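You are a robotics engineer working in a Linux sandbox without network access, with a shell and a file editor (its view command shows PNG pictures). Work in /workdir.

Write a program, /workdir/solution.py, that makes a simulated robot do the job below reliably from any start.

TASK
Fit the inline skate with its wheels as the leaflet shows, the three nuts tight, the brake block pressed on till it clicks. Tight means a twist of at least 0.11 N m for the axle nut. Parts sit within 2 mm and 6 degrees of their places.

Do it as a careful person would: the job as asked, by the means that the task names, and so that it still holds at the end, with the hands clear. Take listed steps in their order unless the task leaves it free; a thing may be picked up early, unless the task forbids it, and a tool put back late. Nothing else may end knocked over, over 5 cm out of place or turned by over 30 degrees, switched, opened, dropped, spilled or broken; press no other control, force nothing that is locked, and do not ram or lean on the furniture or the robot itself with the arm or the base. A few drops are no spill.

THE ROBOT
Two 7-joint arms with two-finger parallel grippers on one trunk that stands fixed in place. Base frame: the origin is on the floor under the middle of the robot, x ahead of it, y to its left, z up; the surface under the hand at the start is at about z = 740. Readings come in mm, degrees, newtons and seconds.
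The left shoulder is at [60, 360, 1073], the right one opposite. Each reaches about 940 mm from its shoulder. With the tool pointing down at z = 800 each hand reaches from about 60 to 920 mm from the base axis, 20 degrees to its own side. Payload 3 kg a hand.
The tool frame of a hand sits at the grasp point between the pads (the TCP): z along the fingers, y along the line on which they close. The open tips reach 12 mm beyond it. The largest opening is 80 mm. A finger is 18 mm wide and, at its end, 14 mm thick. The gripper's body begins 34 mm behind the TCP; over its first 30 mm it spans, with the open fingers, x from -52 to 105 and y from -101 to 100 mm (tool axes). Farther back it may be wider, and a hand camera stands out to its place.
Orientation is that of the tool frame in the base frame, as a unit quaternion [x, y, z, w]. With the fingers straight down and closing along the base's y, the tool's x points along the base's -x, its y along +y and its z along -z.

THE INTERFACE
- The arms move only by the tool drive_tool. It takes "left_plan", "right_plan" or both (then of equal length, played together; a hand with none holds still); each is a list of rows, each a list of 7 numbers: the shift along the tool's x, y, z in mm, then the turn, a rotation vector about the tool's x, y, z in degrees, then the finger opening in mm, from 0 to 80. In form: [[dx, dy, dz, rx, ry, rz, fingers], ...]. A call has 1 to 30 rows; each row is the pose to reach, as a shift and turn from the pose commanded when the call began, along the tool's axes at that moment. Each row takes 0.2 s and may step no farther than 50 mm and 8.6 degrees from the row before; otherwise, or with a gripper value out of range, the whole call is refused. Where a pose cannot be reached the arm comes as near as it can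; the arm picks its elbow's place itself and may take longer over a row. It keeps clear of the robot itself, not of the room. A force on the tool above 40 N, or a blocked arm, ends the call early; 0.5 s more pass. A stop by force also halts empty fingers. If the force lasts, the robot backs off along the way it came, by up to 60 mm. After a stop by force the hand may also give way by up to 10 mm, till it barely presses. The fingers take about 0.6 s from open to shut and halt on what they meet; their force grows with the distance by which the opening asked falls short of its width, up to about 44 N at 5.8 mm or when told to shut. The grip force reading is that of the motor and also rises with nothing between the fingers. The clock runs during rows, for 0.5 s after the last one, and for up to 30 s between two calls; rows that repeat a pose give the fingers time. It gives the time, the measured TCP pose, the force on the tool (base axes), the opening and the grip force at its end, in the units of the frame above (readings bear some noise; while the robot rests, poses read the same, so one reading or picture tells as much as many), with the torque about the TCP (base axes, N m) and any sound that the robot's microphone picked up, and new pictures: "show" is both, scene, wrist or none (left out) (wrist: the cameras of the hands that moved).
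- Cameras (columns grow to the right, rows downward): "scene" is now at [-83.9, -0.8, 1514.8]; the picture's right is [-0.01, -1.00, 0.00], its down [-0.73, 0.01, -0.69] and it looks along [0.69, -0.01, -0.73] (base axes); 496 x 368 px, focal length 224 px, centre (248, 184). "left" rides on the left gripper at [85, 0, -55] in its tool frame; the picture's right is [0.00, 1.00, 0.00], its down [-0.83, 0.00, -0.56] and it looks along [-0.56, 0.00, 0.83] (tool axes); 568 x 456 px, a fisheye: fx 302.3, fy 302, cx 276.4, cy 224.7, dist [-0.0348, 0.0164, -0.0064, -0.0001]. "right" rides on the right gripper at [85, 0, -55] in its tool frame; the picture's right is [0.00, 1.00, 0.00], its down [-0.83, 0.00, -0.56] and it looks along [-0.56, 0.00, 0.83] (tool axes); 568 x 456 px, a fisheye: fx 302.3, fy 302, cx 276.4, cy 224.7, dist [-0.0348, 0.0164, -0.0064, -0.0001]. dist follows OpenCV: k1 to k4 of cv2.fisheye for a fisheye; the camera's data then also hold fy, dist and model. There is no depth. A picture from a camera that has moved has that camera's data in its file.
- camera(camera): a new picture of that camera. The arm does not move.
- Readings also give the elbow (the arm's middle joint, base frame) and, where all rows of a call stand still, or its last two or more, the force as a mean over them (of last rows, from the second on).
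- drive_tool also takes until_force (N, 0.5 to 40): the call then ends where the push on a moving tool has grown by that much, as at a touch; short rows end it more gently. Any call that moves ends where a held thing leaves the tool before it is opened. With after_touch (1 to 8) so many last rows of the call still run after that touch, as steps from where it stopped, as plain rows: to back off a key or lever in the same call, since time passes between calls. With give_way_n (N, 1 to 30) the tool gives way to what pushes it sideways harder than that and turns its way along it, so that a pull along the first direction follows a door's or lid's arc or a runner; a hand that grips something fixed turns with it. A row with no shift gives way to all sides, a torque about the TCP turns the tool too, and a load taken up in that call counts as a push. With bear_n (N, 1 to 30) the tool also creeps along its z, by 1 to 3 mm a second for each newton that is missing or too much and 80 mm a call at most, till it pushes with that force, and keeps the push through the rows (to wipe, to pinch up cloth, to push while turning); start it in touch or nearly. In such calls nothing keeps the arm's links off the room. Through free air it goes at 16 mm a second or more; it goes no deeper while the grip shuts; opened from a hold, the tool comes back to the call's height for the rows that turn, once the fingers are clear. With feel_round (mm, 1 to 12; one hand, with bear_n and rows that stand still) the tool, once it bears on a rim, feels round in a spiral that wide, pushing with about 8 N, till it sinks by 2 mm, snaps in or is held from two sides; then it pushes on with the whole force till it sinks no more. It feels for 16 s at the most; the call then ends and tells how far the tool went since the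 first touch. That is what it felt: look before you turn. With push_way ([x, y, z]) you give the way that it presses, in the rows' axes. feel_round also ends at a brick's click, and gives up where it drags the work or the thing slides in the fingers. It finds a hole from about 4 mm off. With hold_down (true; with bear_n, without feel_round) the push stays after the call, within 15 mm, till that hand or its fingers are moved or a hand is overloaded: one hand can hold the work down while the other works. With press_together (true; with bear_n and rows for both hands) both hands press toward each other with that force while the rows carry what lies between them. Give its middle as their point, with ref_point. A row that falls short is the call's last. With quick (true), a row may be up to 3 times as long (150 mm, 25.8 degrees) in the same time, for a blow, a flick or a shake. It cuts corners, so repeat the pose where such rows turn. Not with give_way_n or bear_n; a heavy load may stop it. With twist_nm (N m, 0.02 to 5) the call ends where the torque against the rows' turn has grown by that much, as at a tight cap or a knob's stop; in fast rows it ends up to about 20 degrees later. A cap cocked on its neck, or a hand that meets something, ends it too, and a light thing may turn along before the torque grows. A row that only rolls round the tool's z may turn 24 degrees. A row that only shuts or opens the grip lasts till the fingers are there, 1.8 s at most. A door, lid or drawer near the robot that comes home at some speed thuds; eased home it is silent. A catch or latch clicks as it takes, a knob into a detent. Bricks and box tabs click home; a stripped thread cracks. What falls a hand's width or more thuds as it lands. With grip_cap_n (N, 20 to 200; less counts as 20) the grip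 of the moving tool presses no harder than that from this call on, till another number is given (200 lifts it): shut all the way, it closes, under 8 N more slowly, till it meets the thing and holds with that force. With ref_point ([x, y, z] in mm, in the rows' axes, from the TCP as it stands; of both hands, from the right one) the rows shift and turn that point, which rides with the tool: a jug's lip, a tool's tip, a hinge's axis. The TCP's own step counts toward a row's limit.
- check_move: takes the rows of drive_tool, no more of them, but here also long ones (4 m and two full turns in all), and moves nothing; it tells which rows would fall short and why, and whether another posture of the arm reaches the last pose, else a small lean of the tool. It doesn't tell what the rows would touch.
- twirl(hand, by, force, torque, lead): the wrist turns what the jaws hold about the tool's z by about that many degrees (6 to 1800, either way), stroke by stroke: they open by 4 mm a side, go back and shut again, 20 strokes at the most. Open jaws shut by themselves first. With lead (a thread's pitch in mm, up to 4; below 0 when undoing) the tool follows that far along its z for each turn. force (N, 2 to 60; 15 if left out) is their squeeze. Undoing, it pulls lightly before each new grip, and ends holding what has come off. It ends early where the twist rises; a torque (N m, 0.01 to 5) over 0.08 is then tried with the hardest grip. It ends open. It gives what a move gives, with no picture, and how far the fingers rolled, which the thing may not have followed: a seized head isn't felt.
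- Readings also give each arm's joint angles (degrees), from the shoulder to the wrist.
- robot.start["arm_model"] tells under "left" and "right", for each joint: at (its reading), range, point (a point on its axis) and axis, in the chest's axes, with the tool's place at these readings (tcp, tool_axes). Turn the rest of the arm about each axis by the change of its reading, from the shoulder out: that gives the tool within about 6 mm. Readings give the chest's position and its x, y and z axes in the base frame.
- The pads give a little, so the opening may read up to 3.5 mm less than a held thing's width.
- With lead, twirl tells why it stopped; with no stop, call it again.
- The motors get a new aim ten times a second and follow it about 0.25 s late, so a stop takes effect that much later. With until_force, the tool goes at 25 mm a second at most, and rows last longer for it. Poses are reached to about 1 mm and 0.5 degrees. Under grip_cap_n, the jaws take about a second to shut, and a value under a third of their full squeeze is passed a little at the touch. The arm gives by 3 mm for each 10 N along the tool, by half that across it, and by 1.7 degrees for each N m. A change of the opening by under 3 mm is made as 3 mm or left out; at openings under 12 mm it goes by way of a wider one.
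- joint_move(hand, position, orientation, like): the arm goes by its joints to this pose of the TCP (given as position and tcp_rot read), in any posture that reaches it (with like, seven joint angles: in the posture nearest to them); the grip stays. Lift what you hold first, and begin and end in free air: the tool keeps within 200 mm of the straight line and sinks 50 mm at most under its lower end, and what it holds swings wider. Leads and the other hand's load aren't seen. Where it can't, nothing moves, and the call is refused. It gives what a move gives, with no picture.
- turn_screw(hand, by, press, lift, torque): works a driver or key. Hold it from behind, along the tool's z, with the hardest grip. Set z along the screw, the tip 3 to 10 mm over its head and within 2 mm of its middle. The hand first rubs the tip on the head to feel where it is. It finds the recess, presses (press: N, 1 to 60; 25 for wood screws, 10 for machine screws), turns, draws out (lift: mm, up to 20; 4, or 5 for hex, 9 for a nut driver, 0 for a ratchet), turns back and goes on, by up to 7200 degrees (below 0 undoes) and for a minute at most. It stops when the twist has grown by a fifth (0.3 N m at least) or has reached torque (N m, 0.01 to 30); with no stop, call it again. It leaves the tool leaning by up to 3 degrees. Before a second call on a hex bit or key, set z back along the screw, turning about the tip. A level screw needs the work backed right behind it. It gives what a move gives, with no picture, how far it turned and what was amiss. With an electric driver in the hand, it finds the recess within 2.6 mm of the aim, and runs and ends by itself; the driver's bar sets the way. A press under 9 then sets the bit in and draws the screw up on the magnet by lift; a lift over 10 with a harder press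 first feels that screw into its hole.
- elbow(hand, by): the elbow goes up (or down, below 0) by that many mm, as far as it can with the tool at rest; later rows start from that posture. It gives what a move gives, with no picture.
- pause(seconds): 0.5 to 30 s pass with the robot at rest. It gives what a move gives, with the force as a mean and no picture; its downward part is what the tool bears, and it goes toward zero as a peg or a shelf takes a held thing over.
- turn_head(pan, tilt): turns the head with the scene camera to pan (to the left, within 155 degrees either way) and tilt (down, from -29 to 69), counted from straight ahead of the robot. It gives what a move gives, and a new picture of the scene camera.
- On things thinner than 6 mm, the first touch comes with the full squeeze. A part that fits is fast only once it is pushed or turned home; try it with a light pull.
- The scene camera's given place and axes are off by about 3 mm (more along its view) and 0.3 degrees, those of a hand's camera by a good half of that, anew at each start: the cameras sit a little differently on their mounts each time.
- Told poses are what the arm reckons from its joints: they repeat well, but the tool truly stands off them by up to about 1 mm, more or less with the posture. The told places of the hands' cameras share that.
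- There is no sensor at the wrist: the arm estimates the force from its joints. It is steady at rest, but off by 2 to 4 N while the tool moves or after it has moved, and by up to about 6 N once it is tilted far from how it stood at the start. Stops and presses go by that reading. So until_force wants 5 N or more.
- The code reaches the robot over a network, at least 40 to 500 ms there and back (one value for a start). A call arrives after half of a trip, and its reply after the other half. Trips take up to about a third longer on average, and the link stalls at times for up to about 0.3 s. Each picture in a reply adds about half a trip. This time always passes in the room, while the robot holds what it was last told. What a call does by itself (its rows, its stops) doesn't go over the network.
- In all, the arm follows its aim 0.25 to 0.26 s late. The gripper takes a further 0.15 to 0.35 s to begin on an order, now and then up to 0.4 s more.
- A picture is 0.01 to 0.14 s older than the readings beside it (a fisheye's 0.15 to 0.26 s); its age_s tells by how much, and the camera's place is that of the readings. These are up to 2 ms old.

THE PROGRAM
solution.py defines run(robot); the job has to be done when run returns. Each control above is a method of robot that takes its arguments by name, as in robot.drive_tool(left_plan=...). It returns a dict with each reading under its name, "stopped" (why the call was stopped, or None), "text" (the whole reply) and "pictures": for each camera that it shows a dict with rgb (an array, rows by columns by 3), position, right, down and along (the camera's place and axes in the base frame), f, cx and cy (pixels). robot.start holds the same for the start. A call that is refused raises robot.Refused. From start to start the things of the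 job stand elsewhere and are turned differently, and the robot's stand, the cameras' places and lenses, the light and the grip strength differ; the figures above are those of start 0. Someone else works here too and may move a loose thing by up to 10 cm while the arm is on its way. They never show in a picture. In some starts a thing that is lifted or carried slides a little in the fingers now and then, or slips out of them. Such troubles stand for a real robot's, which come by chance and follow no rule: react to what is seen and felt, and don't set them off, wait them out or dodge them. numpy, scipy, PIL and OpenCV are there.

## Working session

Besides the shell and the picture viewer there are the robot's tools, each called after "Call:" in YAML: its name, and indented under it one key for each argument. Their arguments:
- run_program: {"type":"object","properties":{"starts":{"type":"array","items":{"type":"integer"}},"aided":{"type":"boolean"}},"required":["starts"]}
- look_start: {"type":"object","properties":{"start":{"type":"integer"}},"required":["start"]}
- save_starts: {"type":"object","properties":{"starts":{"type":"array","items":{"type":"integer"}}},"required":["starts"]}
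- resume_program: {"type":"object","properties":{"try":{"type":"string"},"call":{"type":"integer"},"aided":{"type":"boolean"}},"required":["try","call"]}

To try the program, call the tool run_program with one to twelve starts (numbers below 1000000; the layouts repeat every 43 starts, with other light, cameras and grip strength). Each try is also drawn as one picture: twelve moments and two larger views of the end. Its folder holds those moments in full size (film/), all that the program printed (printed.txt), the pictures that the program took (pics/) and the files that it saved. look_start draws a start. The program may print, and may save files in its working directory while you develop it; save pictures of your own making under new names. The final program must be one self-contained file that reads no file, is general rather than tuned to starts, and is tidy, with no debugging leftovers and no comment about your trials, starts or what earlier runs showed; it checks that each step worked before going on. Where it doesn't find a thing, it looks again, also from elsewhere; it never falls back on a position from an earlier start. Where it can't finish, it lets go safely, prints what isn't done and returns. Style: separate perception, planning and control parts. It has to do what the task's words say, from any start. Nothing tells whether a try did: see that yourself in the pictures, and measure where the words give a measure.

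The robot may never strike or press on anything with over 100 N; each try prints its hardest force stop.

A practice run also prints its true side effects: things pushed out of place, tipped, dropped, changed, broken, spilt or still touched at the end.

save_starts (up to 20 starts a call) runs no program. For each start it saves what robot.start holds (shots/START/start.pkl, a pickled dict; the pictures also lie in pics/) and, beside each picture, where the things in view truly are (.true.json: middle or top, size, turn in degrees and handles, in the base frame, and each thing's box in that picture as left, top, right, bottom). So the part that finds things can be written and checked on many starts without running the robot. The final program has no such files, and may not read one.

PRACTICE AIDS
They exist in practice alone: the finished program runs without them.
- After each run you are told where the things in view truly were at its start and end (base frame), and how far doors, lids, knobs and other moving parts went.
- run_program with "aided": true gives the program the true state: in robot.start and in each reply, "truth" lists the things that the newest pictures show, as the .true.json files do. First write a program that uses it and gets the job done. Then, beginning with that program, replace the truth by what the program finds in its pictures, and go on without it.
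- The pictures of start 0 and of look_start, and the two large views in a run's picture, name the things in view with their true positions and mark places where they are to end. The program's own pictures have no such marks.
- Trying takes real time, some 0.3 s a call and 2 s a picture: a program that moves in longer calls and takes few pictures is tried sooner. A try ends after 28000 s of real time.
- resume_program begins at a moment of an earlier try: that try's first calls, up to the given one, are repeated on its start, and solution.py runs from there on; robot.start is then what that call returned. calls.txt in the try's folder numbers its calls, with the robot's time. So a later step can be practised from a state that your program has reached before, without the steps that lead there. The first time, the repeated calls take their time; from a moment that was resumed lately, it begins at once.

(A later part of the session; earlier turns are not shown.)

```bash
cd /workdir; cat src/e_detect.py src/f_plan.py
```

```text
@dataclass(frozen=True, eq=False)
class Thing:
    """A part that still lies about."""
    kind: Kind
    pose: Pose


def grid(area, cell, z=0.0):
    xs, ys = np.arange(area[0], area[1], cell), np.arange(area[2], area[3], cell)
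    return np.stack(np.meshgrid(xs, ys, [z], indexing='ij'), axis=-1)[:, :, 0]


def colour_response(views, kind, points, cell):
    """How much each point of a grid looks like a patch of a kind's colour, and at which turn of the patch."""
    inner, outer = kind.patch
    span = cell * int((outer + 12 + kind.length / 2) / cell)
    offsets = grid((-span, span + 1, -span, span + 1), cell)
    best, turns = np.zeros(points.shape[:2]), np.zeros(points.shape[:2])
    for view in views:
        way = view.camera.position - points
        seen = view.sees(points) & (way[..., 2] > 0.55 * np.linalg.norm(way, axis=-1))
        match = seen * view.sample(view.colour_match(kind), view.project(points))
        for angle in range(-90, 90, 6) if kind.length else (0,):
            x, y, _ = Pose(vec(), turn('z', angle)).to_local(offsets).transpose(2, 0, 1)
            radius = np.hypot(x, np.maximum(np.abs(y) - kind.length / 2, 0))
            patch, border = (inner <= radius) & (radius <= outer), np.abs(radius - outer - 8) <= 3
            inside, *beside = (cv2.filter2D(match, -1, mask / mask.sum()) for mask in [patch] + [
                border & half for half in (x > 0, x < 0, y > 0, y < 0)])
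            response = inside - np.max(beside, axis=0)
            turns = np.where(response > best, angle, turns)
            best = np.maximum(best, response)
    return best, turns


def colour_share(views, kind, pose):
    """How much of a part at this pose has the colour of its kind."""
    points = pose.to_world(np.vstack([circle(np.mean(kind.patch), 0.0, 12) + vec(y=y * kind.length) for y in (-0.3, 0.3)]))
    shares = [view.sample(view.colour_match(kind), view.project(points))[view.sees(points)] for view in views]
    return np.concatenate(shares + [[0.0]]).mean()


def find_kit(view):
    """The kit's frame, from the pattern of the six red bearings in one view, or None."""
    marks = np.array([place for kind, place in PEGGED if kind is BEARING])
    middle, board, cell = marks.mean(axis=0), TABLE_HEIGHT + BOARD_THICKNESS, 1.5
    points = at_height(view.camera.position, board) + grid((-300, 400, -350, 350), cell, middle[2] + 3.5)
    response, _ = colour_response([view], BEARING, points, cell)
    response = np.minimum(ndimage.maximum_filter(response, 3), 0.5) + 0.2 * response
    best, frame = 0.0, None
    for yaw in range(-40, 41, 2):
        shifts = np.round(turn('z', yaw).apply(marks - middle)[:, :2] / cell).astype(int)
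        score = np.mean([np.roll(response, -shift, axis=(0, 1)) for shift in shifts], axis=0)
        if score.max() > best:
            best = score.max()
            found = points[np.unravel_index(score.argmax(), score.shape)]
            frame = Pose(at_height(found - turn('z', yaw).apply(middle), board), turn('z', yaw))
    if frame is None:
        return None
    seen = [locate([view], BEARING.shape, Pose(frame.to_world(mark)), 3.0).support > 0.3 for mark in marks]
    return frame if sum(seen) >= 5 else None


def recognise(views, kind, guess, reach, rise):
    """Finds a part near a guess, whichever way it lies. It has to show in every view."""
    def tried(rotation, slack, limit=np.inf):
        fit = locate(views, kind.shape, Pose(guess.position, rotation), min(reach, limit), rise, slack, slack)
        if fit.pose.tilt > 90 and not kind.has_top:
            fit = replace(fit, pose=Pose(fit.pose.position, fit.pose.rotation * turn('x', 180)))
        return fit

    def merit(fit):
        leans = LEVEL < fit.pose.tilt < 180 - LEVEL
        return (fit.support - 0.3 - 0.06 * leans) * fit.runs

    fits = [tried(turn('z', guess.yaw) if kind.length else Rotation.identity(), 3.0 if kind.length else 0.0)]
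    if kind.has_top:
        fits.append(tried(turn('x', 180), 0.0))
    if not kind.length:
        fits.append(tried(guess.rotation, 8.0))
        if max(fit.support for fit in fits) < CLEAR_SUPPORT and colour_share(views[-1:], kind, guess) > 0.2:
            leans = (15, 30, 90) + ((150,) if kind.has_top else ())
            fits += [tried(turn('z', way) * turn('y', lean), 8.0, 5.0) for lean in leans for way in range(0, 360, 30)]
    best = max(fits, key=merit)
    if best.pose.tilt < LEVEL:
        level = Pose(best.pose.position, turn('z', best.pose.yaw))
        best = refine(views, kind.shape, level, (1, 1, 1, 0, 0, 1.0 if kind.length else 0))
    single = [refine([view], kind.shape, best.pose, (0.5, 0.5, 0.5, 0, 0, 0)) for view in views]
    return best if all(fit.support > 0.2 or fit.runs < 12 for fit in single) else Fit(best.pose)


def measure_post(views, post, reach):
    """Corrects the place of a post's tip if the views bear it out. Returns their support."""
    fit = locate(views, post.shape(), post.tip, reach, 1.5, 0.3)
    if fit.support > 0.3:
        post.tip = Pose(fit.pose.position, post.tip.rotation)
    return fit.support


def detect(views, kind, site, wanted):
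    """Up to so many parts of a kind, not yet known to the site, that the views show."""
    cell = 3.0 if kind.length else 1.5
    places = grid(SEARCH_AREA, cell, kind.height / 2 + 3)
    places[..., 2] += site.floor_under(places)
    response, turns = colour_response(views, kind, site.kit.to_world(places), cell)
    response[~site.may_hold_parts(places)] = 0
    peaks = (response == ndimage.maximum_filter(response, int(1.2 * kind.width / cell))) & (response > 0.2)
    fits = []
    for index in sorted(zip(*np.nonzero(peaks)), key=lambda index: -response[index])[:wanted + 3]:
        guess = site.kit.compose(Pose(places[index] - 3 * UP, turn('z', turns[index])))
        near = sorted((view for view in views if view.sees(guess.position[None])[0]),
                      key=lambda view: apart(view.camera.position, guess.position))[:3]
        if len(near) < 2 or any(apart(guess.position, fit.pose.position) < 0.7 * kind.width for fit in fits):
            continue
        fit = recognise(near, kind, guess, 7.0, 9.0)
        gap = site.height_over_floor(fit.pose.to_world(body_points(kind)))
        if fit.support > FAINT_SUPPORT and -6 < gap < 14 and colour_share(near, kind, fit.pose) > 0.3:
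            fits.append(replace(fit, pose=fit.pose.shifted(-gap * UP)) if gap < 6 else fit)
        if sum(fit.support > CLEAR_SUPPORT for fit in fits) == wanted:
            break
    return [Thing(kind, fit.pose) for fit in sorted(fits, key=lambda fit: -fit.support)[:wanted]]


# ---------------------------------------------------------------------------------------------
# Planning
# ---------------------------------------------------------------------------------------------

EXACT_REACH, ROUGH_REACH = 12.0, 5.0    # reach to spare for fitting, and for merely moving parts
YAWS = np.arange(-60, 120, 15)
PLATE_HOLDS = (0.0, 25.0, -25.0)        # where along its length the plate may be held


def shoulder_of(side):
    return SHOULDER * vec(1, SIDES[side], 1)


def reach_to_spare(side, tool):
    """How much farther an arm could stretch with its tool at this pose."""
    wrist = tool.to_local(shoulder_of(side)) + WRIST_BACK * UP
    return ARM_LENGTH - np.hypot(wrist[2], np.hypot(wrist[0], wrist[1]) - WRIST_OFFSET)


def finger_points(opening, sections=FINGER_SECTIONS):
    return np.array([(x, side * (opening / 2 + y), z) for z, half, span in sections
                     for x in (-half, 0.0, half) for y in span for side in (-1, 1)])


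def body_points(kind):
    """Points on the rims of a part, in its own frame."""
    return np.vstack([circle(kind.width / 2, z, 12) + vec(y=y) for z in (-kind.height / 2, kind.height / 2)
                      for y in np.linspace(-kind.length / 2, kind.length / 2, 1 + int(kind.length / 20))])


@dataclass(frozen=True, eq=False)
class Load:
    """A part in a hand."""
    kind: Kind
    pose: Pose              # in the tool's frame
    width: float            # what the opening reads on it


def hand_points(opening, load=None):
    if load is None:
        return np.vstack([HAND_BODY, finger_points(opening)])
    return np.vstack([HAND_BODY, finger_points(load.width), load.pose.to_world(body_points(load.kind))])


@dataclass(eq=False)
class Post:
    """An axle or the brake stud, with the steps that are done on it."""
    name: str
    tip: Pose
    bare: Shape
    done: list = field(default_factory=list)

    def shape(self):
        """What shows of it now."""
        shape = self.bare
        for step in self.done:
            if step is PLATE_STEP:
                top = step.seat + PLATE.height / 2
                shape = (replace(THREAD, drums=((3, top, -0.8),)) + HOLE.raised(top)
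                         + Shape(lines=plate_edges(-8, 8)).raised(step.seat))
            else:
                shape += step.kind.shape.raised(step.seat)
        return shape

    def height_of(self, point):
        return point[2] - self.tip.position[2]

    def point_at(self, height):
        return self.tip.to_world(height * UP)

    def proud(self, step, tool_height):
        """How far above its seat a part stands, from the height of a tool whose fingertips rest on it."""
        return tool_height - TIP - step.kind.height / 2 - self.point_at(step.seat)[2]


class Site:
    """Where the kit is, what still lies about, and what a hand has to keep clear of."""

    def __init__(self, kit):
        self.kit = kit
        self.things = [Thing(kind, kit.compose(Pose(place))) for kind, place in PEGGED + [(PLATE, PLATE_REST)]]
        self.axles = [Post(name, kit.compose(Pose(tip, SKATE_LEAN)), AXLE) for name, tip in AXLE_TIPS.items()]
        self.failed_grasps = []
        self.stud = Post('brake stud', kit.compose(Pose(STUD_TIP, SKATE_LEAN)), STUD)

    def of_kind(self, kind):
        return [thing for thing in self.things if thing.kind is kind]

    def side_of(self, point):
        return 'left' if self.kit.to_local(point)[1] > 20 else 'right'

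    @staticmethod
    def inside(places, box, margin=0.0):
        x, y = places[..., 0], places[..., 1]
        return (box[0] - margin < x) & (x < box[1] + margin) & (box[2] - margin < y) & (y < box[3] + margin)

    def may_hold_parts(self, places):
        """Which places of the kit's frame are not taken by the skate, a known part or what stands about."""
        taken = [self.inside(places, box) for box in SKATE + SURROUNDINGS]
        for thing in self.things:
            x, y, _ = thing.pose.to_local(self.kit.to_world(places)).transpose(2, 0, 1)
            taken.append(np.hypot(x, np.maximum(np.abs(y) - thing.kind.length / 2, 0)) < thing.kind.width / 2 + 3)
        return ~np.any(taken, axis=0)

    def floor_under(self, places):
        """The height of the board or the table at places of the kit's frame."""
        return np.where(self.inside(places, BOARD, 3.0), 0.0, -BOARD_THICKNESS)

    def height_over_floor(self, points):
        """How far the lowest of some points lies above the board or the table."""
        places = self.kit.to_local(points)
        return np.min(places[:, 2] - self.floor_under(places))

    def obstacles(self, without=None):
        """Columns in the kit's frame: middle x and y, half sizes, corner radius and height."""
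        columns = [((x0 + x1) / 2, (y0 + y1) / 2, (x1 - x0) / 2, (y1 - y0) / 2, 0, height)
                   for x0, x1, y0, y1, height in SKATE + RAILS + SURROUNDINGS]
        columns += [(x, y, 0, 0, 5, 14) for x, y in PEGS
                    if without is None or apart(self.kit.to_local(without.pose.position), (x, y)) > 4]
        posts = self.axles + [self.stud]
        columns += [(x, y, 0, 0, 9, z) for x, y, z in self.kit.to_local([post.tip.position for post in posts])]
        fitted = [Thing(step.kind, Pose(post.point_at(step.seat), self.kit.rotation)) for post in posts
                  for step in post.done if step is not PLATE_STEP or post is self.axles[0]]
        for thing in self.things + fitted:
            if thing is not without:
                top = self.kit.to_local(thing.pose.to_world(body_points(thing.kind)))[:, 2].max()
                for y in np.linspace(-0.5, 0.5, 1 + int(thing.kind.length / 20)) * thing.kind.length:
                    x, y, _ = self.kit.to_local(thing.pose.to_world(vec(y=y)))
                    columns.append((x, y, 0, 0, thing.kind.width / 2, top))
        return np.array(columns, float)

    def clearance(self, points, obstacles):
        """The least distance from some points to the obstacles; below zero inside one."""
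        places = self.kit.to_local(points)[:, None]
        beyond = np.abs(places[..., :2] - obstacles[:, :2]) - obstacles[:, 2:4]
        beside = np.linalg.norm(np.maximum(beyond, 0), axis=-1) + np.minimum(beyond.max(axis=-1), 0) - obstacles[:, 4]
        above = places[..., 2] - obstacles[:, 5]
        return np.min(np.where((beside > 0) & (above > 0), np.hypot(beside, above), np.maximum(beside, above)))


def plan_route(site, start, goal, points):
    """Waypoints that take the points of a hand to a goal over the top of everything in the way."""
    obstacles = site.obstacles()
    wanted = np.clip(site.clearance(goal.to_world(points), obstacles) - 1, 3.0, 12.0)
    routes = []
    for height in np.arange(min(start.position[2], goal.position[2]), site.kit.position[2] + 175, 12.0):
        first, last = (pose.raised_to(max(height, pose.position[2])) for pose in (start, goal))
        room = min(site.clearance(pose.to_world(points), obstacles) for pose in [first] + between(first, last, 12, 8))
        routes.append((min(room, wanted), -height, [first, last, goal]))
        if room >= wanted:
            break
    return max(routes, key=lambda route: route[:2])[2] if routes else [goal]


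def plan_viewpoint(site, side, tool, points):
    """The pose nearest to a wanted one that an arm reaches with its hand clear."""
    obstacles = site.obstacles()
    inward = at_height(shoulder_of(side) - tool.position, 0.0)
    for _ in range(60):
        if reach_to_spare(side, tool) < ROUGH_REACH:
            tool = tool.shifted(4 * inward / np.linalg.norm(inward))
        elif site.clearance(tool.to_world(points), obstacles) < 8:
            tool = tool.shifted(site.kit.rotation.apply(vec(-2, 0, 4)))
        else:
            break
    return tool


def plan_views(site, side, target, rotation, offsets, points):
    """Poses from which to look at a target. An offset's y counts toward the arm's own side."""
    heading = turn('z', heading_of(rotation))
    own_side = np.sign(heading.inv().apply(shoulder_of(side) - target)[1])
    for offset in offsets:
        yield plan_viewpoint(site, side, Pose(target + heading.apply(vec(1, own_side, 1) * offset), rotation), points)


def plan_free_spot(site, side):
    """A pose with the fingertips on the board, as far from everything as need be."""
    obstacles, points = site.obstacles(), hand_points(20.0)
    spots = [Pose(site.kit.to_world(vec(x, SIDES[side] * y, TIP)), facing_down(site.kit.yaw))
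             for y in range(140, 410, 20) for x in range(-20, 120, 20)]
    return max(spots, key=lambda spot: min(site.clearance(spot.to_world(points), obstacles), 14.0))


@dataclass(frozen=True, eq=False)
class Grasp:
    side: str
    tool: Pose
    opening: float
    exact: bool             # whether the part can go from this grasp straight onto the skate
    release: float          # the pitch at which it comes nearest to standing upright
    from_floor: bool        # whether the part is so flat that the fingertips must touch down first
    cost: float

    @property
    def viewing(self):
        """The rotation from which to look at the part: the grasp's own, unless that leans back."""
        heading = heading_of(self.tool.rotation)
        leans_back = turn('z', -heading).apply(self.tool.axis)[0] < -0.05
        return facing_down(heading) if leans_back else self.tool.rotation


def grasp_rotations(site, thing):
    """The ways to hold a thing: a rotation, whether it is exact, the release pitch and a cost."""
    if thing.kind.length:
        yaw = (thing.pose.yaw + 90 - YAWS[0]) % 180 + YAWS[0]
        for roll in (7.0, 0.0, -7.0):
            yield turn('z', yaw) * turn('x', roll) * facing_down(), True, 0.0, 0.0
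        return
    tilt, axis = thing.pose.tilt, thing.pose.axis
    yaws = YAWS + site.kit.yaw
    if tilt < LEVEL:
        for yaw in yaws:
            for pitch in (0.0, 10.0, 18.0, PITCH_RANGE[1], -15.0, -30.0, -45.0):
                yield facing_down(yaw, pitch), pitch == 0, pitch, 0.03 * abs(yaw - site.kit.yaw) + 0.1 * abs(pitch)
        return
    if tilt < 170:
        way = np.degrees(np.arctan2(axis[1], axis[0]))
        yaws = [(way + off - YAWS[0]) % 180 + YAWS[0] for off in (0, -8, 8)]
    for yaw in yaws:
        lean = np.degrees(np.arctan2(turn('z', -yaw).apply(axis)[0], axis[2]))
        for pitch in np.arange(PITCH_RANGE[0], PITCH_RANGE[1] + 1, 12.5):
            for swing in (lean, lean - 360 * np.sign(lean)):
                release = np.clip(pitch + swing, *PITCH_RANGE)
                left_over = abs(pitch + swing - release)
                yield facing_down(yaw, pitch), False, release, 0.5 * left_over + 0.05 * abs(pitch)


def grasp_poses(thing, rotation):
    """Where the tool may go to hold a thing: pairs of its pose and the point of the pads that has to reach down."""
    kind, middle = thing.kind, thing.pose.position
    if thing.pose.tilt > LEVEL:
        yield Pose(middle - rotation.apply(5 * UP), rotation), TIP * UP
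    elif not kind.is_flat:
        yield Pose(middle - rotation.apply(kind.grip * UP), rotation), TIP * UP
    else:
        corner = vec(-FINGER_SECTIONS[0][1] * np.sign(rotation.apply(vec(1.0))[2].round(2)), 0, TIP)
        for along in PLATE_HOLDS if kind.length else (0.0,):
            place = thing.pose.to_world(vec(0, along, kind.grip - TIP))
            yield Pose(place - rotation.apply(corner), rotation), corner


def plan_grasp(site, thing, fitter):
    """The best grasp on a thing that the arm on the fitter's side is to fit, or None."""
    kind, obstacles, grasps = thing.kind, site.obstacles(without=thing), []
    for rotation, exact, release, cost in grasp_rotations(site, thing):
        for (wanted, pad), opening in product(grasp_poses(thing, rotation), (kind.width + 14, kind.width + 8)):
            gap = site.height_over_floor(wanted.to_world(finger_points(opening, FINGER_SECTIONS[:1])))
            tool = wanted.shifted(UP * max(0.0, 1.0 - gap))
            highest_pad = tool.to_world(pad)[2] + 0.5 * kind.width * abs(rotation.apply(vec(y=1))[2])
            room = site.clearance(tool.to_world(hand_points(opening)), obstacles)
            if highest_pad > thing.pose.position[2] + max(kind.height / 2 - 3, 0.5) or room < -1.0:
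                continue
            price = (cost + 2.0 * max(0.0, 8 - room) + 10 * max(0.0, 2 - room) + 0.5 * (kind.width + 14 - opening)
                     + 20 * sum(tool.is_near(failed, 8.0, 12.0) for failed in site.failed_grasps))
            for side in SIDES:
                spare = reach_to_spare(side, tool)
                if spare > ROUGH_REACH:
                    direct = exact and side == fitter and spare > EXACT_REACH
                    detour = 0 if direct else 25 + 5 * (side != site.side_of(tool.position))
                    grasps.append(Grasp(side, tool, opening, direct, release, gap < 1 and kind.is_flat,
                                        price + detour + 20 / spare))
    return min(grasps, key=lambda grasp: grasp.cost, default=None)


def plan_set_down(site, side, start, load, pitch, fitter):
    """A pose that puts a load on a free place of the board where the fitter can take it, or None."""
    kind, obstacles, options = load.kind, site.obstacles(), []
    empty, loaded = hand_points(kind.width + 14), hand_points(0.0, load)
    margin = max(kind.width / 2 - 5, 20)
    places = [site.kit.to_world(vec(x, y)) for x in np.arange(BOARD[0] + margin, 230, 20) for y in range(-390, 400, 20)]
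    for place in sorted(places, key=lambda place: apart(place, start.position)):
        regrasp = Pose(place + UP * (kind.height / 2 + kind.grip), facing_down(site.kit.yaw))
        if reach_to_spare(fitter, regrasp) < EXACT_REACH + 18:
            continue
        room = min(site.clearance(regrasp.to_world(empty), obstacles),
                   site.clearance(place + body_points(kind), obstacles) - 8)
        for yaw in site.kit.yaw + np.array([0, -30, 30, -60, 60, 90]) if room > 3 else ():
            rotation = facing_down(yaw, pitch)
            tool = Pose(place - rotation.apply(load.pose.position), rotation)
            tool = tool.shifted(-UP * site.height_over_floor(tool.to_world(loaded)))
            if reach_to_spare(side, tool) > EXACT_REACH:
                least = min(room, site.clearance(tool.to_world(empty), obstacles))
                options.append((least, tool))
                if least > 12:
                    return tool
    return max(options, key=lambda option: option[0], default=(0, None))[1]


def come_to_rest(site, kind, pose):
    """How a part will lie once it is let go on the board at this pose."""
    tilt = 90 * round(pose.tilt / 90)
    way = np.degrees(np.arctan2(pose.axis[1], pose.axis[0])) if tilt == 90 else pose.yaw
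    height = (kind.width if tilt == 90 else kind.height) / 2
    return Pose(at_height(pose.position, site.kit.position[2] + height), turn('z', way) * turn('y', tilt))


def choose_fitter(site, kind, post):
    """The arm that is to fit a part: the one on the parts' side, if it reaches the post."""
    over_post = Pose(post.point_at(10.0), facing_down(site.kit.yaw))
    near = [site.side_of(thing.pose.position) for thing in site.of_kind(kind)]
    return max(SIDES, key=lambda side: (min(reach_to_spare(side, over_post), EXACT_REACH), near.count(side)))
```

```bash
cd /workdir; cat src/g_control.py
```

```text
# ---------------------------------------------------------------------------------------------
# Control
# ---------------------------------------------------------------------------------------------

ROWS_PER_CALL = 30
TOUCH_FORCE, GIVE_WAY_FORCE, RESTING_FORCE, BLOCKED_FORCE, PROD_FORCE = 5.0, 3.0, 4.0, 12.0, 30.0
ARM_GIVE = 18.0             # how far the arm yields under the force of a prod
STROKE = 240.0


class Interrupted(Exception):
    """A move was stopped by something in the way, or the hand lost what it held."""


class Arm:
    """One arm. It keeps the pose that it was last told, from which all rows are counted."""

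    def __init__(self, robot, side):
        self.robot, self.side = robot, side
        self.mount, self.load, self.heard = CAMERA_MOUNT, None, set()
        self.read(robot.start)
        self.aim, self.opening = self.tool, WIDEST

    def read(self, reply):
        self.tool = Pose(np.array(reply[f'{self.side}_position'], float),
                         Rotation.from_quat(reply[f'{self.side}_tcp_rot']))
        self.width = reply[f'{self.side}_grip_width']
        self.force = np.linalg.norm(reply[f'{self.side}_ft_force'])
        self.wrist = reply[f'{self.side}_joint angles'][6]
        if reply.get('heard'):
            self.heard.add(str(reply['heard']))

    @property
    def height(self):
        return self.tool.position[2]

    @property
    def load_pose(self):
        return self.tool.compose(self.load.pose)

    def play(self, stages, **options):
        """Runs through pairs of a pose and an opening. Tells whether it ended on an awaited touch."""
        for first in range(0, len(stages), ROWS_PER_CALL):
            part = stages[first:first + ROWS_PER_CALL]
            steps = [(self.aim.relative(pose), opening) for pose, opening in part]
            rows = [[*step.position.tolist(), *step.rotation.as_rotvec(degrees=True).tolist(), float(opening)]
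                    for step, opening in steps]
            reply = self.robot.drive_tool(**{f'{self.side}_plan': rows}, **options)
            self.read(reply)
            self.aim, self.opening = part[-1]
            stopped = reply['stopped'] or ''
            touched = 'until_force' in options and 'as much as was asked' in stopped
            if touched:
                self.aim = min((pose for pose, _ in part), key=lambda pose: abs(pose.position[2] - self.height))
                self.aim = self.aim.raised_to(self.height)
            elif stopped or 'bear_n' in options:
                self.aim = self.tool
            if self.load and ('left the tool' in stopped or self.width < self.load.width - 6):
                lost, self.load = self.load, None
                raise Interrupted(f'the {lost.kind.name} slipped out of the {self.side} hand')
            if touched:
                return True
            if stopped:
                raise Interrupted(f'the {self.side} arm was stopped: {stopped}')
        return False

    def move(self, *waypoints, opening=None, step=45.0):
        """Goes through some poses and comes to rest at the last."""
        poses = [self.aim]
        for waypoint in waypoints:
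            if not np.allclose(waypoint.position, poses[-1].position) or waypoint.rotation is not poses[-1].rotation:
                poses += between(poses[-1], waypoint, step, 8.0)
        opening = self.opening if opening is None else opening
        self.play([(pose, opening) for pose in poses[1:] + poses[-1:]])
        if np.linalg.norm(self.aim.position - self.tool.position) > 1.8:
            if self.force > BLOCKED_FORCE:
                raise Interrupted(f'the {self.side} hand met something in its way')
            self.aim = self.tool

    def settle(self, goal, within=0.35):
        """Goes to a pose, then corrects its aim until the tool reads as standing there."""
        self.move(goal)
        for _ in range(4):
            miss = goal.position - self.tool.position
            twist = (goal.rotation * self.tool.rotation.inv()).as_rotvec(degrees=True)
            if np.hypot(*miss[:2]) < within and abs(miss[2]) < 1.0 and np.all(np.abs(twist) < within * vec(2, 2, 1.2)):
                return
            aim = nudged(self.aim, 0.8 * np.concatenate([miss, twist]))
            aside = nudged(aim, np.array([2.0, 2.0, 0.0, 0.0, 0.0, 1.2]))     # small steps are swallowed
            self.play([(pose, self.opening) for pose in (aside, aim, aim)])

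    def rise(self, by, step=45.0):
        """Goes straight up, until the tool reads as having got there."""
        height = self.height + by
        for _ in range(3):
            self.move(self.aim.raised_to(height), step=step)
            if self.height > height - 2:
                return

    def lower(self, slowly, then=0.0, axis=UP):
        """Goes down along an axis, first slowly and then faster, until it touches something."""
        halfway, end = self.aim.shifted(-slowly * axis), self.aim.shifted(-(slowly + then) * axis)
        poses = between(self.aim, halfway, 2.0, 8.0) if slowly > 0 else []
        poses += between(halfway, end, 5.0, 8.0) if then > 0 else []
        return self.play([(pose, self.opening) for pose in poses + [end]], until_force=TOUCH_FORCE)

    def prod(self, by, axis):
        """Pushes firmly down an axis, onto something that is expected to stop within so many mm."""
        stop, end = self.aim.shifted(-by * axis), self.aim.shifted(-(by + ARM_GIVE) * axis)
        poses = between(self.aim, stop, max(by / 10, 2.0), 8.0) + between(stop, end, 1.05, 8.0)
        self.play([(pose, self.opening) for pose in poses + [end]], until_force=PROD_FORCE)

    def bear(self, force, done):
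        """Pushes down, giving way sideways, until done or until the tool sinks no more, then eases off."""
        for _ in range(6):
            before = self.height
            self.play([(self.aim, self.opening)] * 8, bear_n=force, give_way_n=GIVE_WAY_FORCE)
            if done() or before - self.height < 0.5:
                break
        self.play([(self.aim, self.opening)] * 5, bear_n=RESTING_FORCE, give_way_n=GIVE_WAY_FORCE)

    def set_fingers(self, opening):
        self.play([(self.aim, opening)] * 2)

    def release(self, gap=5.0):
        load, self.load = self.load, None
        self.set_fingers(load.kind.width + gap)

    def look(self):
        picture = self.robot.camera(camera=self.side)['pictures'][self.side]
        return View(picture, self.tool, self.width, self.mount)

    def middle_heading(self):
        """The yaw at which the wrist is in the middle of its range."""
        return heading_of(self.tool.rotation) + self.wrist - WRIST_MIDDLE

    def stroke(self, middle, opening):
        """Takes a new grip on a nut and turns it clockwise by one stroke, following its thread."""
        here = self.aim
        start = Pose(here.position, turn('z', middle + STROKE / 2 - heading_of(here.rotation)) * here.rotation)
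        end = Pose(here.position - UP * THREAD_PITCH * STROKE / 360, turn('z', -STROKE) * start.rotation)
        self.play([(pose, opening) for pose in [here] + between(here, start, 5.0, 22.0) + [start]]
                  + [(pose, 0.0) for pose in [start, start] + between(start, end, 5.0, 22.0)])

    def twirl(self, by):
        """Turns a nut on clockwise. Tells whether it reached the tightening torque."""
        reply = self.robot.twirl(hand=self.side, by=by, force=15, torque=TIGHTENING_TORQUE, lead=THREAD_PITCH)
        self.read(reply)
        self.aim, self.opening = self.tool, self.width
        return 'torque asked for' in (reply['stopped'] or '')
```

```bash
cd /workdir; cat src/h_job.py
```

```text
# ---------------------------------------------------------------------------------------------
# The job
# ---------------------------------------------------------------------------------------------

PARKING = vec(430.0, 480.0, 1000.0)
KIT_LOOKOUTS = ((560, 220), (620, 80), (660, 300), (480, 380), (480, 20), (700, -100))
SURVEY = ((40, 260, 168, -20), (130, 345, 168, -20), (230, 255, 150, 0), (230, 365, 150, 0))
WIDER_SURVEY = ((50, 80, 168, -20), (20, 400, 168, -20), (150, 190, 175, -10), (150, 440, 175, -10))
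PART_VIEWS = ((45, 45, 55), (0, 0, 36), (20, -50, 55), (65, 0, 65))     # from the top of the part
POST_VIEWS = ((20, 38, 45), (20, -38, 45), (50, 0, 50), (-5, 0, 45))    # from the tip of the post
HOPS = [vec()] + [radius * turn('z', way).apply(vec(1.0)) for radius, ways in (
    (1.0, (0, 180, 90, 270)), (1.9, (0, 180, 45, 225, 135, 315, 90, 270))) for way in ways]
POISE = 5.0                 # how far over a part the fingertips wait
SEATED = 1.2                # a part that stands no prouder than this is home


class Unfinished(Exception):
    """The job cannot go on."""


class Job:
    def __init__(self, robot):
        self.arms = {side: Arm(robot, side) for side in SIDES}
        self.site = None
        self.parked = set()
        self.to_fit = {kind: kind.count for kind in (BEARING, SPACER, WHEEL, PLATE, WASHER, NUT, BLOCK)}
        self.to_do = [(step, axle) for step in (LOWER_BEARING, SPACER_STEP, WHEEL_STEP, UPPER_BEARING)
                      for axle in AXLE_TIPS]
        self.to_do += [(PLATE_STEP, 'middle axle')]
        self.to_do += [(step, axle) for step in (WASHER_STEP, NUT_STEP) for axle in AXLE_TIPS]
        self.to_do += [(BLOCK_STEP, 'brake stud')]

    def work(self):
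        self.set_up()
        posts = {post.name: post for post in self.site.axles + [self.site.stud]}
        while self.to_do:
            step, name = self.to_do[0]
            self.fit(step, posts[name])
            self.to_do.pop(0)

    def wind_up(self):
        """Puts down what is still held, and takes both hands clear."""
        for arm in self.arms.values():
            try:
                if arm.load:
                    self.set_down(arm, 0.0, arm.side)
                self.park(arm)
            except (Interrupted, Unfinished) as trouble:
                print(f'The {arm.side} hand could not withdraw: {trouble}')

    # Getting about

    def travel(self, arm, goal, opening=None):
        """Takes a hand to a pose; an empty one sets its opening once it has risen."""
        self.parked.discard(arm.side)
        if self.site is None:
            arm.move(goal)
            return
        points = hand_points(max(arm.opening, opening or 0.0), arm.load)
        first, *rest = plan_route(self.site, arm.aim, goal, points)
        if opening is not None and first.position[2] > arm.aim.position[2] + 1 and rest:
            arm.move(first)
        arm.move(first, *rest, opening=opening)

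    def park(self, arm):
        if arm.side not in self.parked:
            self.travel(arm, Pose(PARKING * vec(1, SIDES[arm.side], 1), facing_down()), WIDEST)
            self.parked.add(arm.side)

    def use(self, side):
        """The arm of a side, once the other one is out of its way."""
        for other in self.arms.values():
            if other.side != side:
                self.park(other)
        return self.arms[side]

    def view_from(self, arm, tool, opening=None):
        self.travel(arm, tool, opening)
        return arm.look()

    # Finding the kit and its parts

    def set_up(self):
        left = self.use('left')
        for x, y in KIT_LOOKOUTS:
            kit = find_kit(self.view_from(left, Pose(vec(x, y, TABLE_HEIGHT + 210), facing_down(0, -25))))
            if kit:
                break
        else:
            raise Unfinished('the board with the bearings is nowhere to be seen')
        self.site = Site(kit)
        rings = [place for kind, place in PEGGED if kind is BEARING]
        self.site = Site(self.calibrate_arm(left, BEARING.shape, rings, kit))
        right = self.use('right')
        self.survey(right, [self.survey_pose('right', spot) for spot in SURVEY], (WHEEL, NUT, BLOCK))
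        plate = self.examine(right, self.site.of_kind(PLATE)[0], facing_down(kit.yaw), WIDEST)
        if plate is None:
            self.search(PLATE, right, kit.position)
        for plate in self.site.of_kind(PLATE):
            holes = [vec(0, y, PLATE.height / 2) for y in (-80, 0, 80)]
            self.calibrate_arm(right, HOLE, holes, plate.pose)
        for kind in (WHEEL, NUT, BLOCK):
            if len(self.site.of_kind(kind)) < kind.count:
                self.search(kind, right)

    def feel_board(self, arm):
        """The height of the board, as this arm feels it at a free place."""
        spot = plan_free_spot(self.site, arm.side)
        self.travel(arm, spot.shifted(20 * UP), 20.0)
        touched = arm.lower(30.0)
        height = arm.height - TIP
        arm.rise(30.0)
        if not touched or abs(height - self.site.kit.position[2]) > 7:
            raise Unfinished('the board is not where it was seen')
        return height

    def calibrate_arm(self, arm, shape, marks, frame):
        """Finds how an arm's camera sits, from a pattern on the board. Returns the pattern's frame."""
        board = self.feel_board(arm)
        over_board = frame.position[2] - self.site.kit.position[2]
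        rests = (0.0, PLATE.height / 2, PLATE_REST[2])
        frame = frame.raised_to(board + min(rests, key=lambda rest: abs(rest - over_board)))
        middle, views = at_height(frame.to_world(np.mean(marks, axis=0)), board), []
        for yaws, height in (((-55, 0, 55, 110), 72), ((80, 25, -30), 95)):
            for yaw in self.site.kit.yaw + np.array(yaws):
                tool = Pose(middle + turn('z', yaw).apply(vec(25, 0, height)), facing_down(yaw))
                views.append(self.view_from(arm, plan_viewpoint(self.site, arm.side, tool, hand_points(WIDEST)), WIDEST))
            result = calibrate(views, shape, marks, frame)
            if result:
                arm.mount = result[0]
                return result[1]
        raise Unfinished(f'the {arm.side} camera could not be calibrated')

    def survey_pose(self, side, spot):
        x, y, z, pitch = spot
        return Pose(self.site.kit.to_world(vec(x, SIDES[side] * y, z)), facing_down(self.site.kit.yaw, pitch))

    def survey(self, arm, tools, kinds):
        """Looks from some poses, and notes the parts of these kinds that are not known yet."""
        site = self.site
        views = [self.view_from(arm, plan_viewpoint(site, arm.side, tool, hand_points(WIDEST)), WIDEST) for tool in tools]
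        for kind in kinds:
            site.things += detect(views, kind, site, self.to_fit[kind] - len(site.of_kind(kind)))

    def search(self, kind, arm, near=None):
        """Looks for missing parts: first near a place, then over both halves of the board."""
        rounds = []
        if near is not None:
            kit = self.site.kit
            tools = [Pose(at_height(near, kit.position[2]) + kit.rotation.apply(offset), facing_down(kit.yaw, -15))
                     for offset in ((-10, 0, 150), (50, 55, 150), (50, -55, 150))]
            rounds.append((max(SIDES, key=lambda side: (
                min(0.0, *(reach_to_spare(side, tool) for tool in tools)), side == arm.side)), tools))
        for side in sorted(SIDES, key=lambda side: side != arm.side):
            rounds += [(side, [self.survey_pose(side, spot) for spot in spots]) for spots in (SURVEY, WIDER_SURVEY)]
        for side, tools in rounds:
            if len(self.site.of_kind(kind)) >= self.to_fit[kind]:
                return
            self.survey(self.use(side), tools, (kind,))

    def examine(self, arm, thing, rotation, opening):
        """Looks closely at a thing, and corrects what is known of it. Returns it, or None if it is gone."""
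        site, kind, views = self.site, thing.kind, []
        top = thing.pose.position + UP * kind.height / 2
        for tool in plan_views(site, arm.side, top, rotation, PART_VIEWS, hand_points(opening)):
            views.append(self.view_from(arm, tool, opening))
            if len(views) >= 2:
                fit = recognise(views[-3:], kind, thing.pose, 8.0, 2.5)
                if fit.support > CLEAR_SUPPORT or fit.support < 0.25:
                    break
        site.things.remove(thing)
        if fit.support < FAINT_SUPPORT:
            return None
        site.things.append(Thing(kind, fit.pose))
        return site.things[-1]

    # Handling parts

    def fetch(self, kind, fitter):
        """Gets a part upright into the fitter's hand, by way of the board where need be."""
        site, chosen = self.site, None
        for _ in range(12):
            if not site.of_kind(kind):
                self.search(kind, self.arms[fitter])
            options = [(plan_grasp(site, thing, fitter), thing) for thing in site.of_kind(kind)
                       if thing is chosen or chosen not in site.things]
            grasp, thing = min((option for option in options if option[0]),
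                               key=lambda option: option[0].cost, default=(None, None))
            if grasp is None:
                raise Unfinished(f'no {kind.name} is to be found within reach')
            arm = self.use(grasp.side)
            try:
                chosen = self.examine(arm, thing, grasp.viewing, grasp.opening)
                if chosen is None:
                    self.search(kind, arm, thing.pose.position)
                    continue
                grasp = plan_grasp(site, chosen, fitter)
                if grasp and grasp.side == arm.side and self.pick(arm, chosen, grasp):
                    if grasp.exact:
                        return arm
                    chosen = self.set_down(arm, grasp.release, fitter)
            except Interrupted as trouble:
                self.recover(arm, trouble, fitter)
                self.search(kind, arm, arm.tool.position)
        raise Unfinished(f'no {kind.name} could be picked up')

    def pick(self, arm, thing, grasp):
        """Takes a thing up. Tells whether the hand holds it."""
        kind = thing.kind
        top = thing.pose.to_world(body_points(kind))[:, 2].max()
        approach = top + 8 - grasp.tool.to_world(finger_points(grasp.opening))[:, 2].min()
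        hover = grasp.tool.shifted(approach * UP)
        self.travel(arm, hover, grasp.opening)
        arm.settle(hover)
        if grasp.from_floor:
            arm.lower(approach + 3)
        else:
            arm.lower(0.0, approach)
        if arm.height < grasp.tool.position[2] + 2.5:
            arm.set_fingers(0.0)
            if 0.78 * kind.width < arm.width < kind.width + 2:
                self.site.things.remove(thing)
                held = arm.tool.relative(thing.pose)
                held = held if kind.length else Pose(held.position * vec(1, 0, 1), held.rotation)
                arm.load = Load(kind, held, arm.width)
                arm.move(*(arm.aim.shifted(height * UP) for height in (6, 12, 20, 40)))
                self.check_load(arm, [arm.look()])
                return True
            arm.set_fingers(grasp.opening)
        self.site.failed_grasps.append(grasp.tool)
        arm.rise(approach + 15)
        return False

    @staticmethod
    def check_load(arm, views):
        """Corrects what is known of how the part sits in the hand."""
        load = arm.load
        views = [view.carried_to(arm.tool) for view in views]
        slack = 1.0 if load.kind.length else 0.0
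        for reach, rise in ((2.5, slack), (10.0, 2.0)):
            fit = locate(views, load.kind.shape, arm.load_pose, reach, rise, slack, slack)
            if fit.support > FAINT_SUPPORT:
                arm.load = Load(load.kind, arm.tool.relative(fit.pose), arm.width)
                return

    def set_down(self, arm, pitch, fitter):
        """Puts the held part on a free place of the board. Returns it as a thing that lies there."""
        kind = arm.load.kind
        tool = plan_set_down(self.site, arm.side, arm.tool, arm.load, pitch, fitter)
        if tool is None:
            raise Unfinished(f'there is no room to put the {kind.name} down')
        self.travel(arm, tool.shifted(8 * UP))
        arm.lower(14.0)
        pose = arm.load_pose
        arm.release(8.0)
        arm.rise(kind.height + 20)
        self.site.things.append(Thing(kind, come_to_rest(self.site, kind, pose)))
        return self.site.things[-1]

    def recover(self, arm, trouble, fitter):
        """Gets a hand clear and empty after a move went wrong."""
        print(f'Trying again, as {trouble}')
        arm.rise(max(self.site.kit.position[2] + 110 - arm.height, 0.0))
        if arm.load:
            self.set_down(arm, 0.0, fitter)

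    # Fitting parts

    def fit(self, step, post):
        """Does one step of the leaflet on one post, and checks it."""
        fitter = choose_fitter(self.site, step.kind, post)
        for _ in range(4):
            arm = self.fetch(step.kind, fitter)
            try:
                height = self.thread(arm, step, post)
                if height is None:
                    self.set_down(arm, 0.0, fitter)
            except Interrupted as trouble:
                dropped_at = None if arm.load else arm.tool.position
                self.recover(arm, trouble, fitter)
                height = None if dropped_at is None else self.find_on_post(arm, step, post)
                if height is None:
                    self.search(step.kind, arm, dropped_at)
            if height is not None:
                break
        else:
            raise Unfinished(f'the {step.name} does not go onto the {post.name}')
        self.to_fit[step.kind] -= 1
        if step is NUT_STEP:
            self.screw_down(arm, post, height)
        elif step.prod is not None or height - step.seat > SEATED:
            self.push_home(arm, step, post, height)
        for each in self.site.axles if step is PLATE_STEP else [post]:
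            each.done.append(step)

    def sight_post(self, arm, post):
        """Measures where a post stands now. Returns the views."""
        views, points = [], hand_points(arm.opening, arm.load)
        tools = list(plan_views(self.site, arm.side, post.tip.position, facing_down(self.site.kit.yaw), POST_VIEWS, points))
        tools[:2] = sorted(tools[:2], key=lambda tool: apart(tool.position, arm.tool.position))
        for tool in tools:
            views.append(self.view_from(arm, tool))
            if len(views) >= 2 and measure_post(views, post, 4.0 * (len(views) - 1)) > 0.42:
                return views
        if measure_post(views, post, 25.0) > 0.3:
            return views
        raise Unfinished(f'the {post.name} is not to be seen')

    def line_up_plate(self, arm):
        """Measures all three axles from beside them. Returns where the plate goes and the tool's rotation."""
        site, rotation = self.site, arm.aim.rotation
        middle, toe, heel = site.axles
        towards = np.sign(site.kit.rotation.inv().apply(rotation.apply(vec(1.0)))[1])
        points = hand_points(0.0, arm.load)
        views = [self.view_from(arm, plan_viewpoint(site, arm.side, Pose(
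            middle.tip.position + site.kit.rotation.apply(vec(-45, -towards * y, 45)), rotation), points))
            for y in (-5, 50, 105)]
        for axle in site.axles:
            near = sorted(views, key=lambda view: apart(view.camera.position, axle.tip.position))
            if measure_post(near[:2], axle, 4.0) < 0.3:
                raise Unfinished(f'the {axle.name} is not to be seen')
        self.check_load(arm, views)
        line = heel.tip.position - toe.tip.position
        askew = (np.degrees(np.arctan2(-line[0], line[1])) - arm.aim.compose(arm.load.pose).yaw + 90) % 180 - 90
        centre = np.mean([axle.tip.position for axle in site.axles], axis=0)
        return Pose(centre, middle.tip.rotation), turn('z', askew) * arm.aim.rotation

    def thread(self, arm, step, post):
        """Puts the held part over a post and lets go. Returns its height there, or None if it is still held."""
        for hops in (HOPS[:1], HOPS):
            if step is PLATE_STEP:
                tip, rotation = self.line_up_plate(arm)
            else:
                views = self.sight_post(arm, post)
                if abs(arm.width - arm.load.width) > 0.35 or len(hops) > 1:
                    self.check_load(arm, views)
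                tip, rotation = post.tip, facing_down(self.site.kit.yaw)
            for hop in hops:
                if self.try_on(arm, step, tip.shifted(hop), rotation):
                    height = post.height_of(arm.load_pose.position)
                    arm.release()
                    return height
        return None

    @staticmethod
    def try_on(arm, step, tip, rotation):
        """Lowers the held part over a tip. Tells whether it went on; if not, it is lifted clear again."""
        half = step.kind.height / 2

        def sunk():
            return tip.position[2] - arm.load_pose.position[2] + half

        above = Pose(tip.to_world((half + 3) * UP) - rotation.apply(arm.load.pose.position), rotation)
        arm.settle(above)
        arm.lower(8.0, max(half - step.seat - 3.0, 0.0), tip.axis)
        if step.press and (sunk() > 1.5 or step is BLOCK_STEP) and sunk() < half - step.seat - 0.7:
            arm.bear(step.press, lambda: sunk() > half - step.seat - 0.7)
        if sunk() >= step.caught:
            return True
        arm.rise(sunk() + 3, step=4.0)
        return False

    def find_on_post(self, arm, step, post):
        """The height at which a part that was let fall sits on its post, or None if it does not."""
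        views = [self.view_from(arm, tool, 40.0) for tool in plan_views(
            self.site, arm.side, post.tip.position, facing_down(self.site.kit.yaw), POST_VIEWS[:3], hand_points(40.0))]
        highest = step.kind.height / 2 - 1
        guess = Pose(post.point_at((step.seat + highest) / 2), post.tip.rotation)
        fit = locate(views, step.kind.shape, guess, 1.5, (highest - step.seat) / 2, 3.0)
        return post.height_of(fit.pose.position) if fit.support > 0.45 else None

    def poise(self, arm, step, post, height, opening):
        """Brings the fingertips just over a part that sits at about this height on its post."""
        above = Pose(post.point_at(height + step.kind.height / 2 + TIP + POISE), facing_down(self.site.kit.yaw))
        if arm.height < above.position[2] - 1:
            arm.rise(above.position[2] - arm.height)
        arm.move(above.raised_to(arm.aim.position[2]), above, opening=opening)
        arm.settle(above, 0.7)

    def push_home(self, arm, step, post, height):
        """Pushes a part down onto its seat with the fingertips."""
        arm.heard.clear()
        for _ in range(4):
            self.poise(arm, step, post, height, 12.0 if step.prod is None else step.prod)
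            arm.prod(POISE + max(height - step.seat, 0.0), post.tip.axis)
            proud = post.proud(step, arm.height)
            height = step.seat + proud
            arm.rise(POISE)
            if arm.heard if step is BLOCK_STEP else proud < SEATED:
                return
        if proud > 1.8:
            raise Unfinished(f'the {step.name} on the {post.name} stands {proud:.1f} mm proud')

    def screw_down(self, arm, post, height):
        """Turns a nut down its thread until it is tight."""
        opening = NUT.width + 7
        around = Pose(post.point_at(height) + NUT.grip * UP, facing_down(self.site.kit.yaw))
        arm.move(around.raised_to(arm.aim.position[2]), opening=opening)
        arm.settle(around)
        middle = arm.middle_heading()
        for _ in range(int(THREAD_TURNS * 360 / STROKE)):
            arm.stroke(middle, opening)
            if arm.width < NUT.width - 4:
                raise Unfinished(f'the nut is no longer on the {post.name}')
        arm.set_fingers(opening)
        for _ in range(5):
            arm.settle(Pose(at_height(around.position, arm.height), facing_down(middle)))
            if arm.twirl(480):
                break
        else:
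            raise Unfinished(f'the nut on the {post.name} does not tighten')
        self.poise(arm, NUT_STEP, post, NUT_STEP.seat + 2, 0.0)
        arm.lower(POISE + 6)
        proud = post.proud(NUT_STEP, arm.height)
        arm.rise(10.0)
        if proud > 1.8:
            raise Unfinished(f'the nut on the {post.name} has jammed {proud:.1f} mm above its seat')


def run(robot):
    job = Job(robot)
    try:
        job.work()
    except (Unfinished, Interrupted, robot.Refused) as trouble:
        print(f'Stopped, as {trouble}.')
    job.wind_up()
    if job.to_do:
        print('Not done: ' + ', '.join(f'{step.name} on the {post}' for step, post in job.to_do) + '.')
    else:
        print('The skate is fitted.')
```

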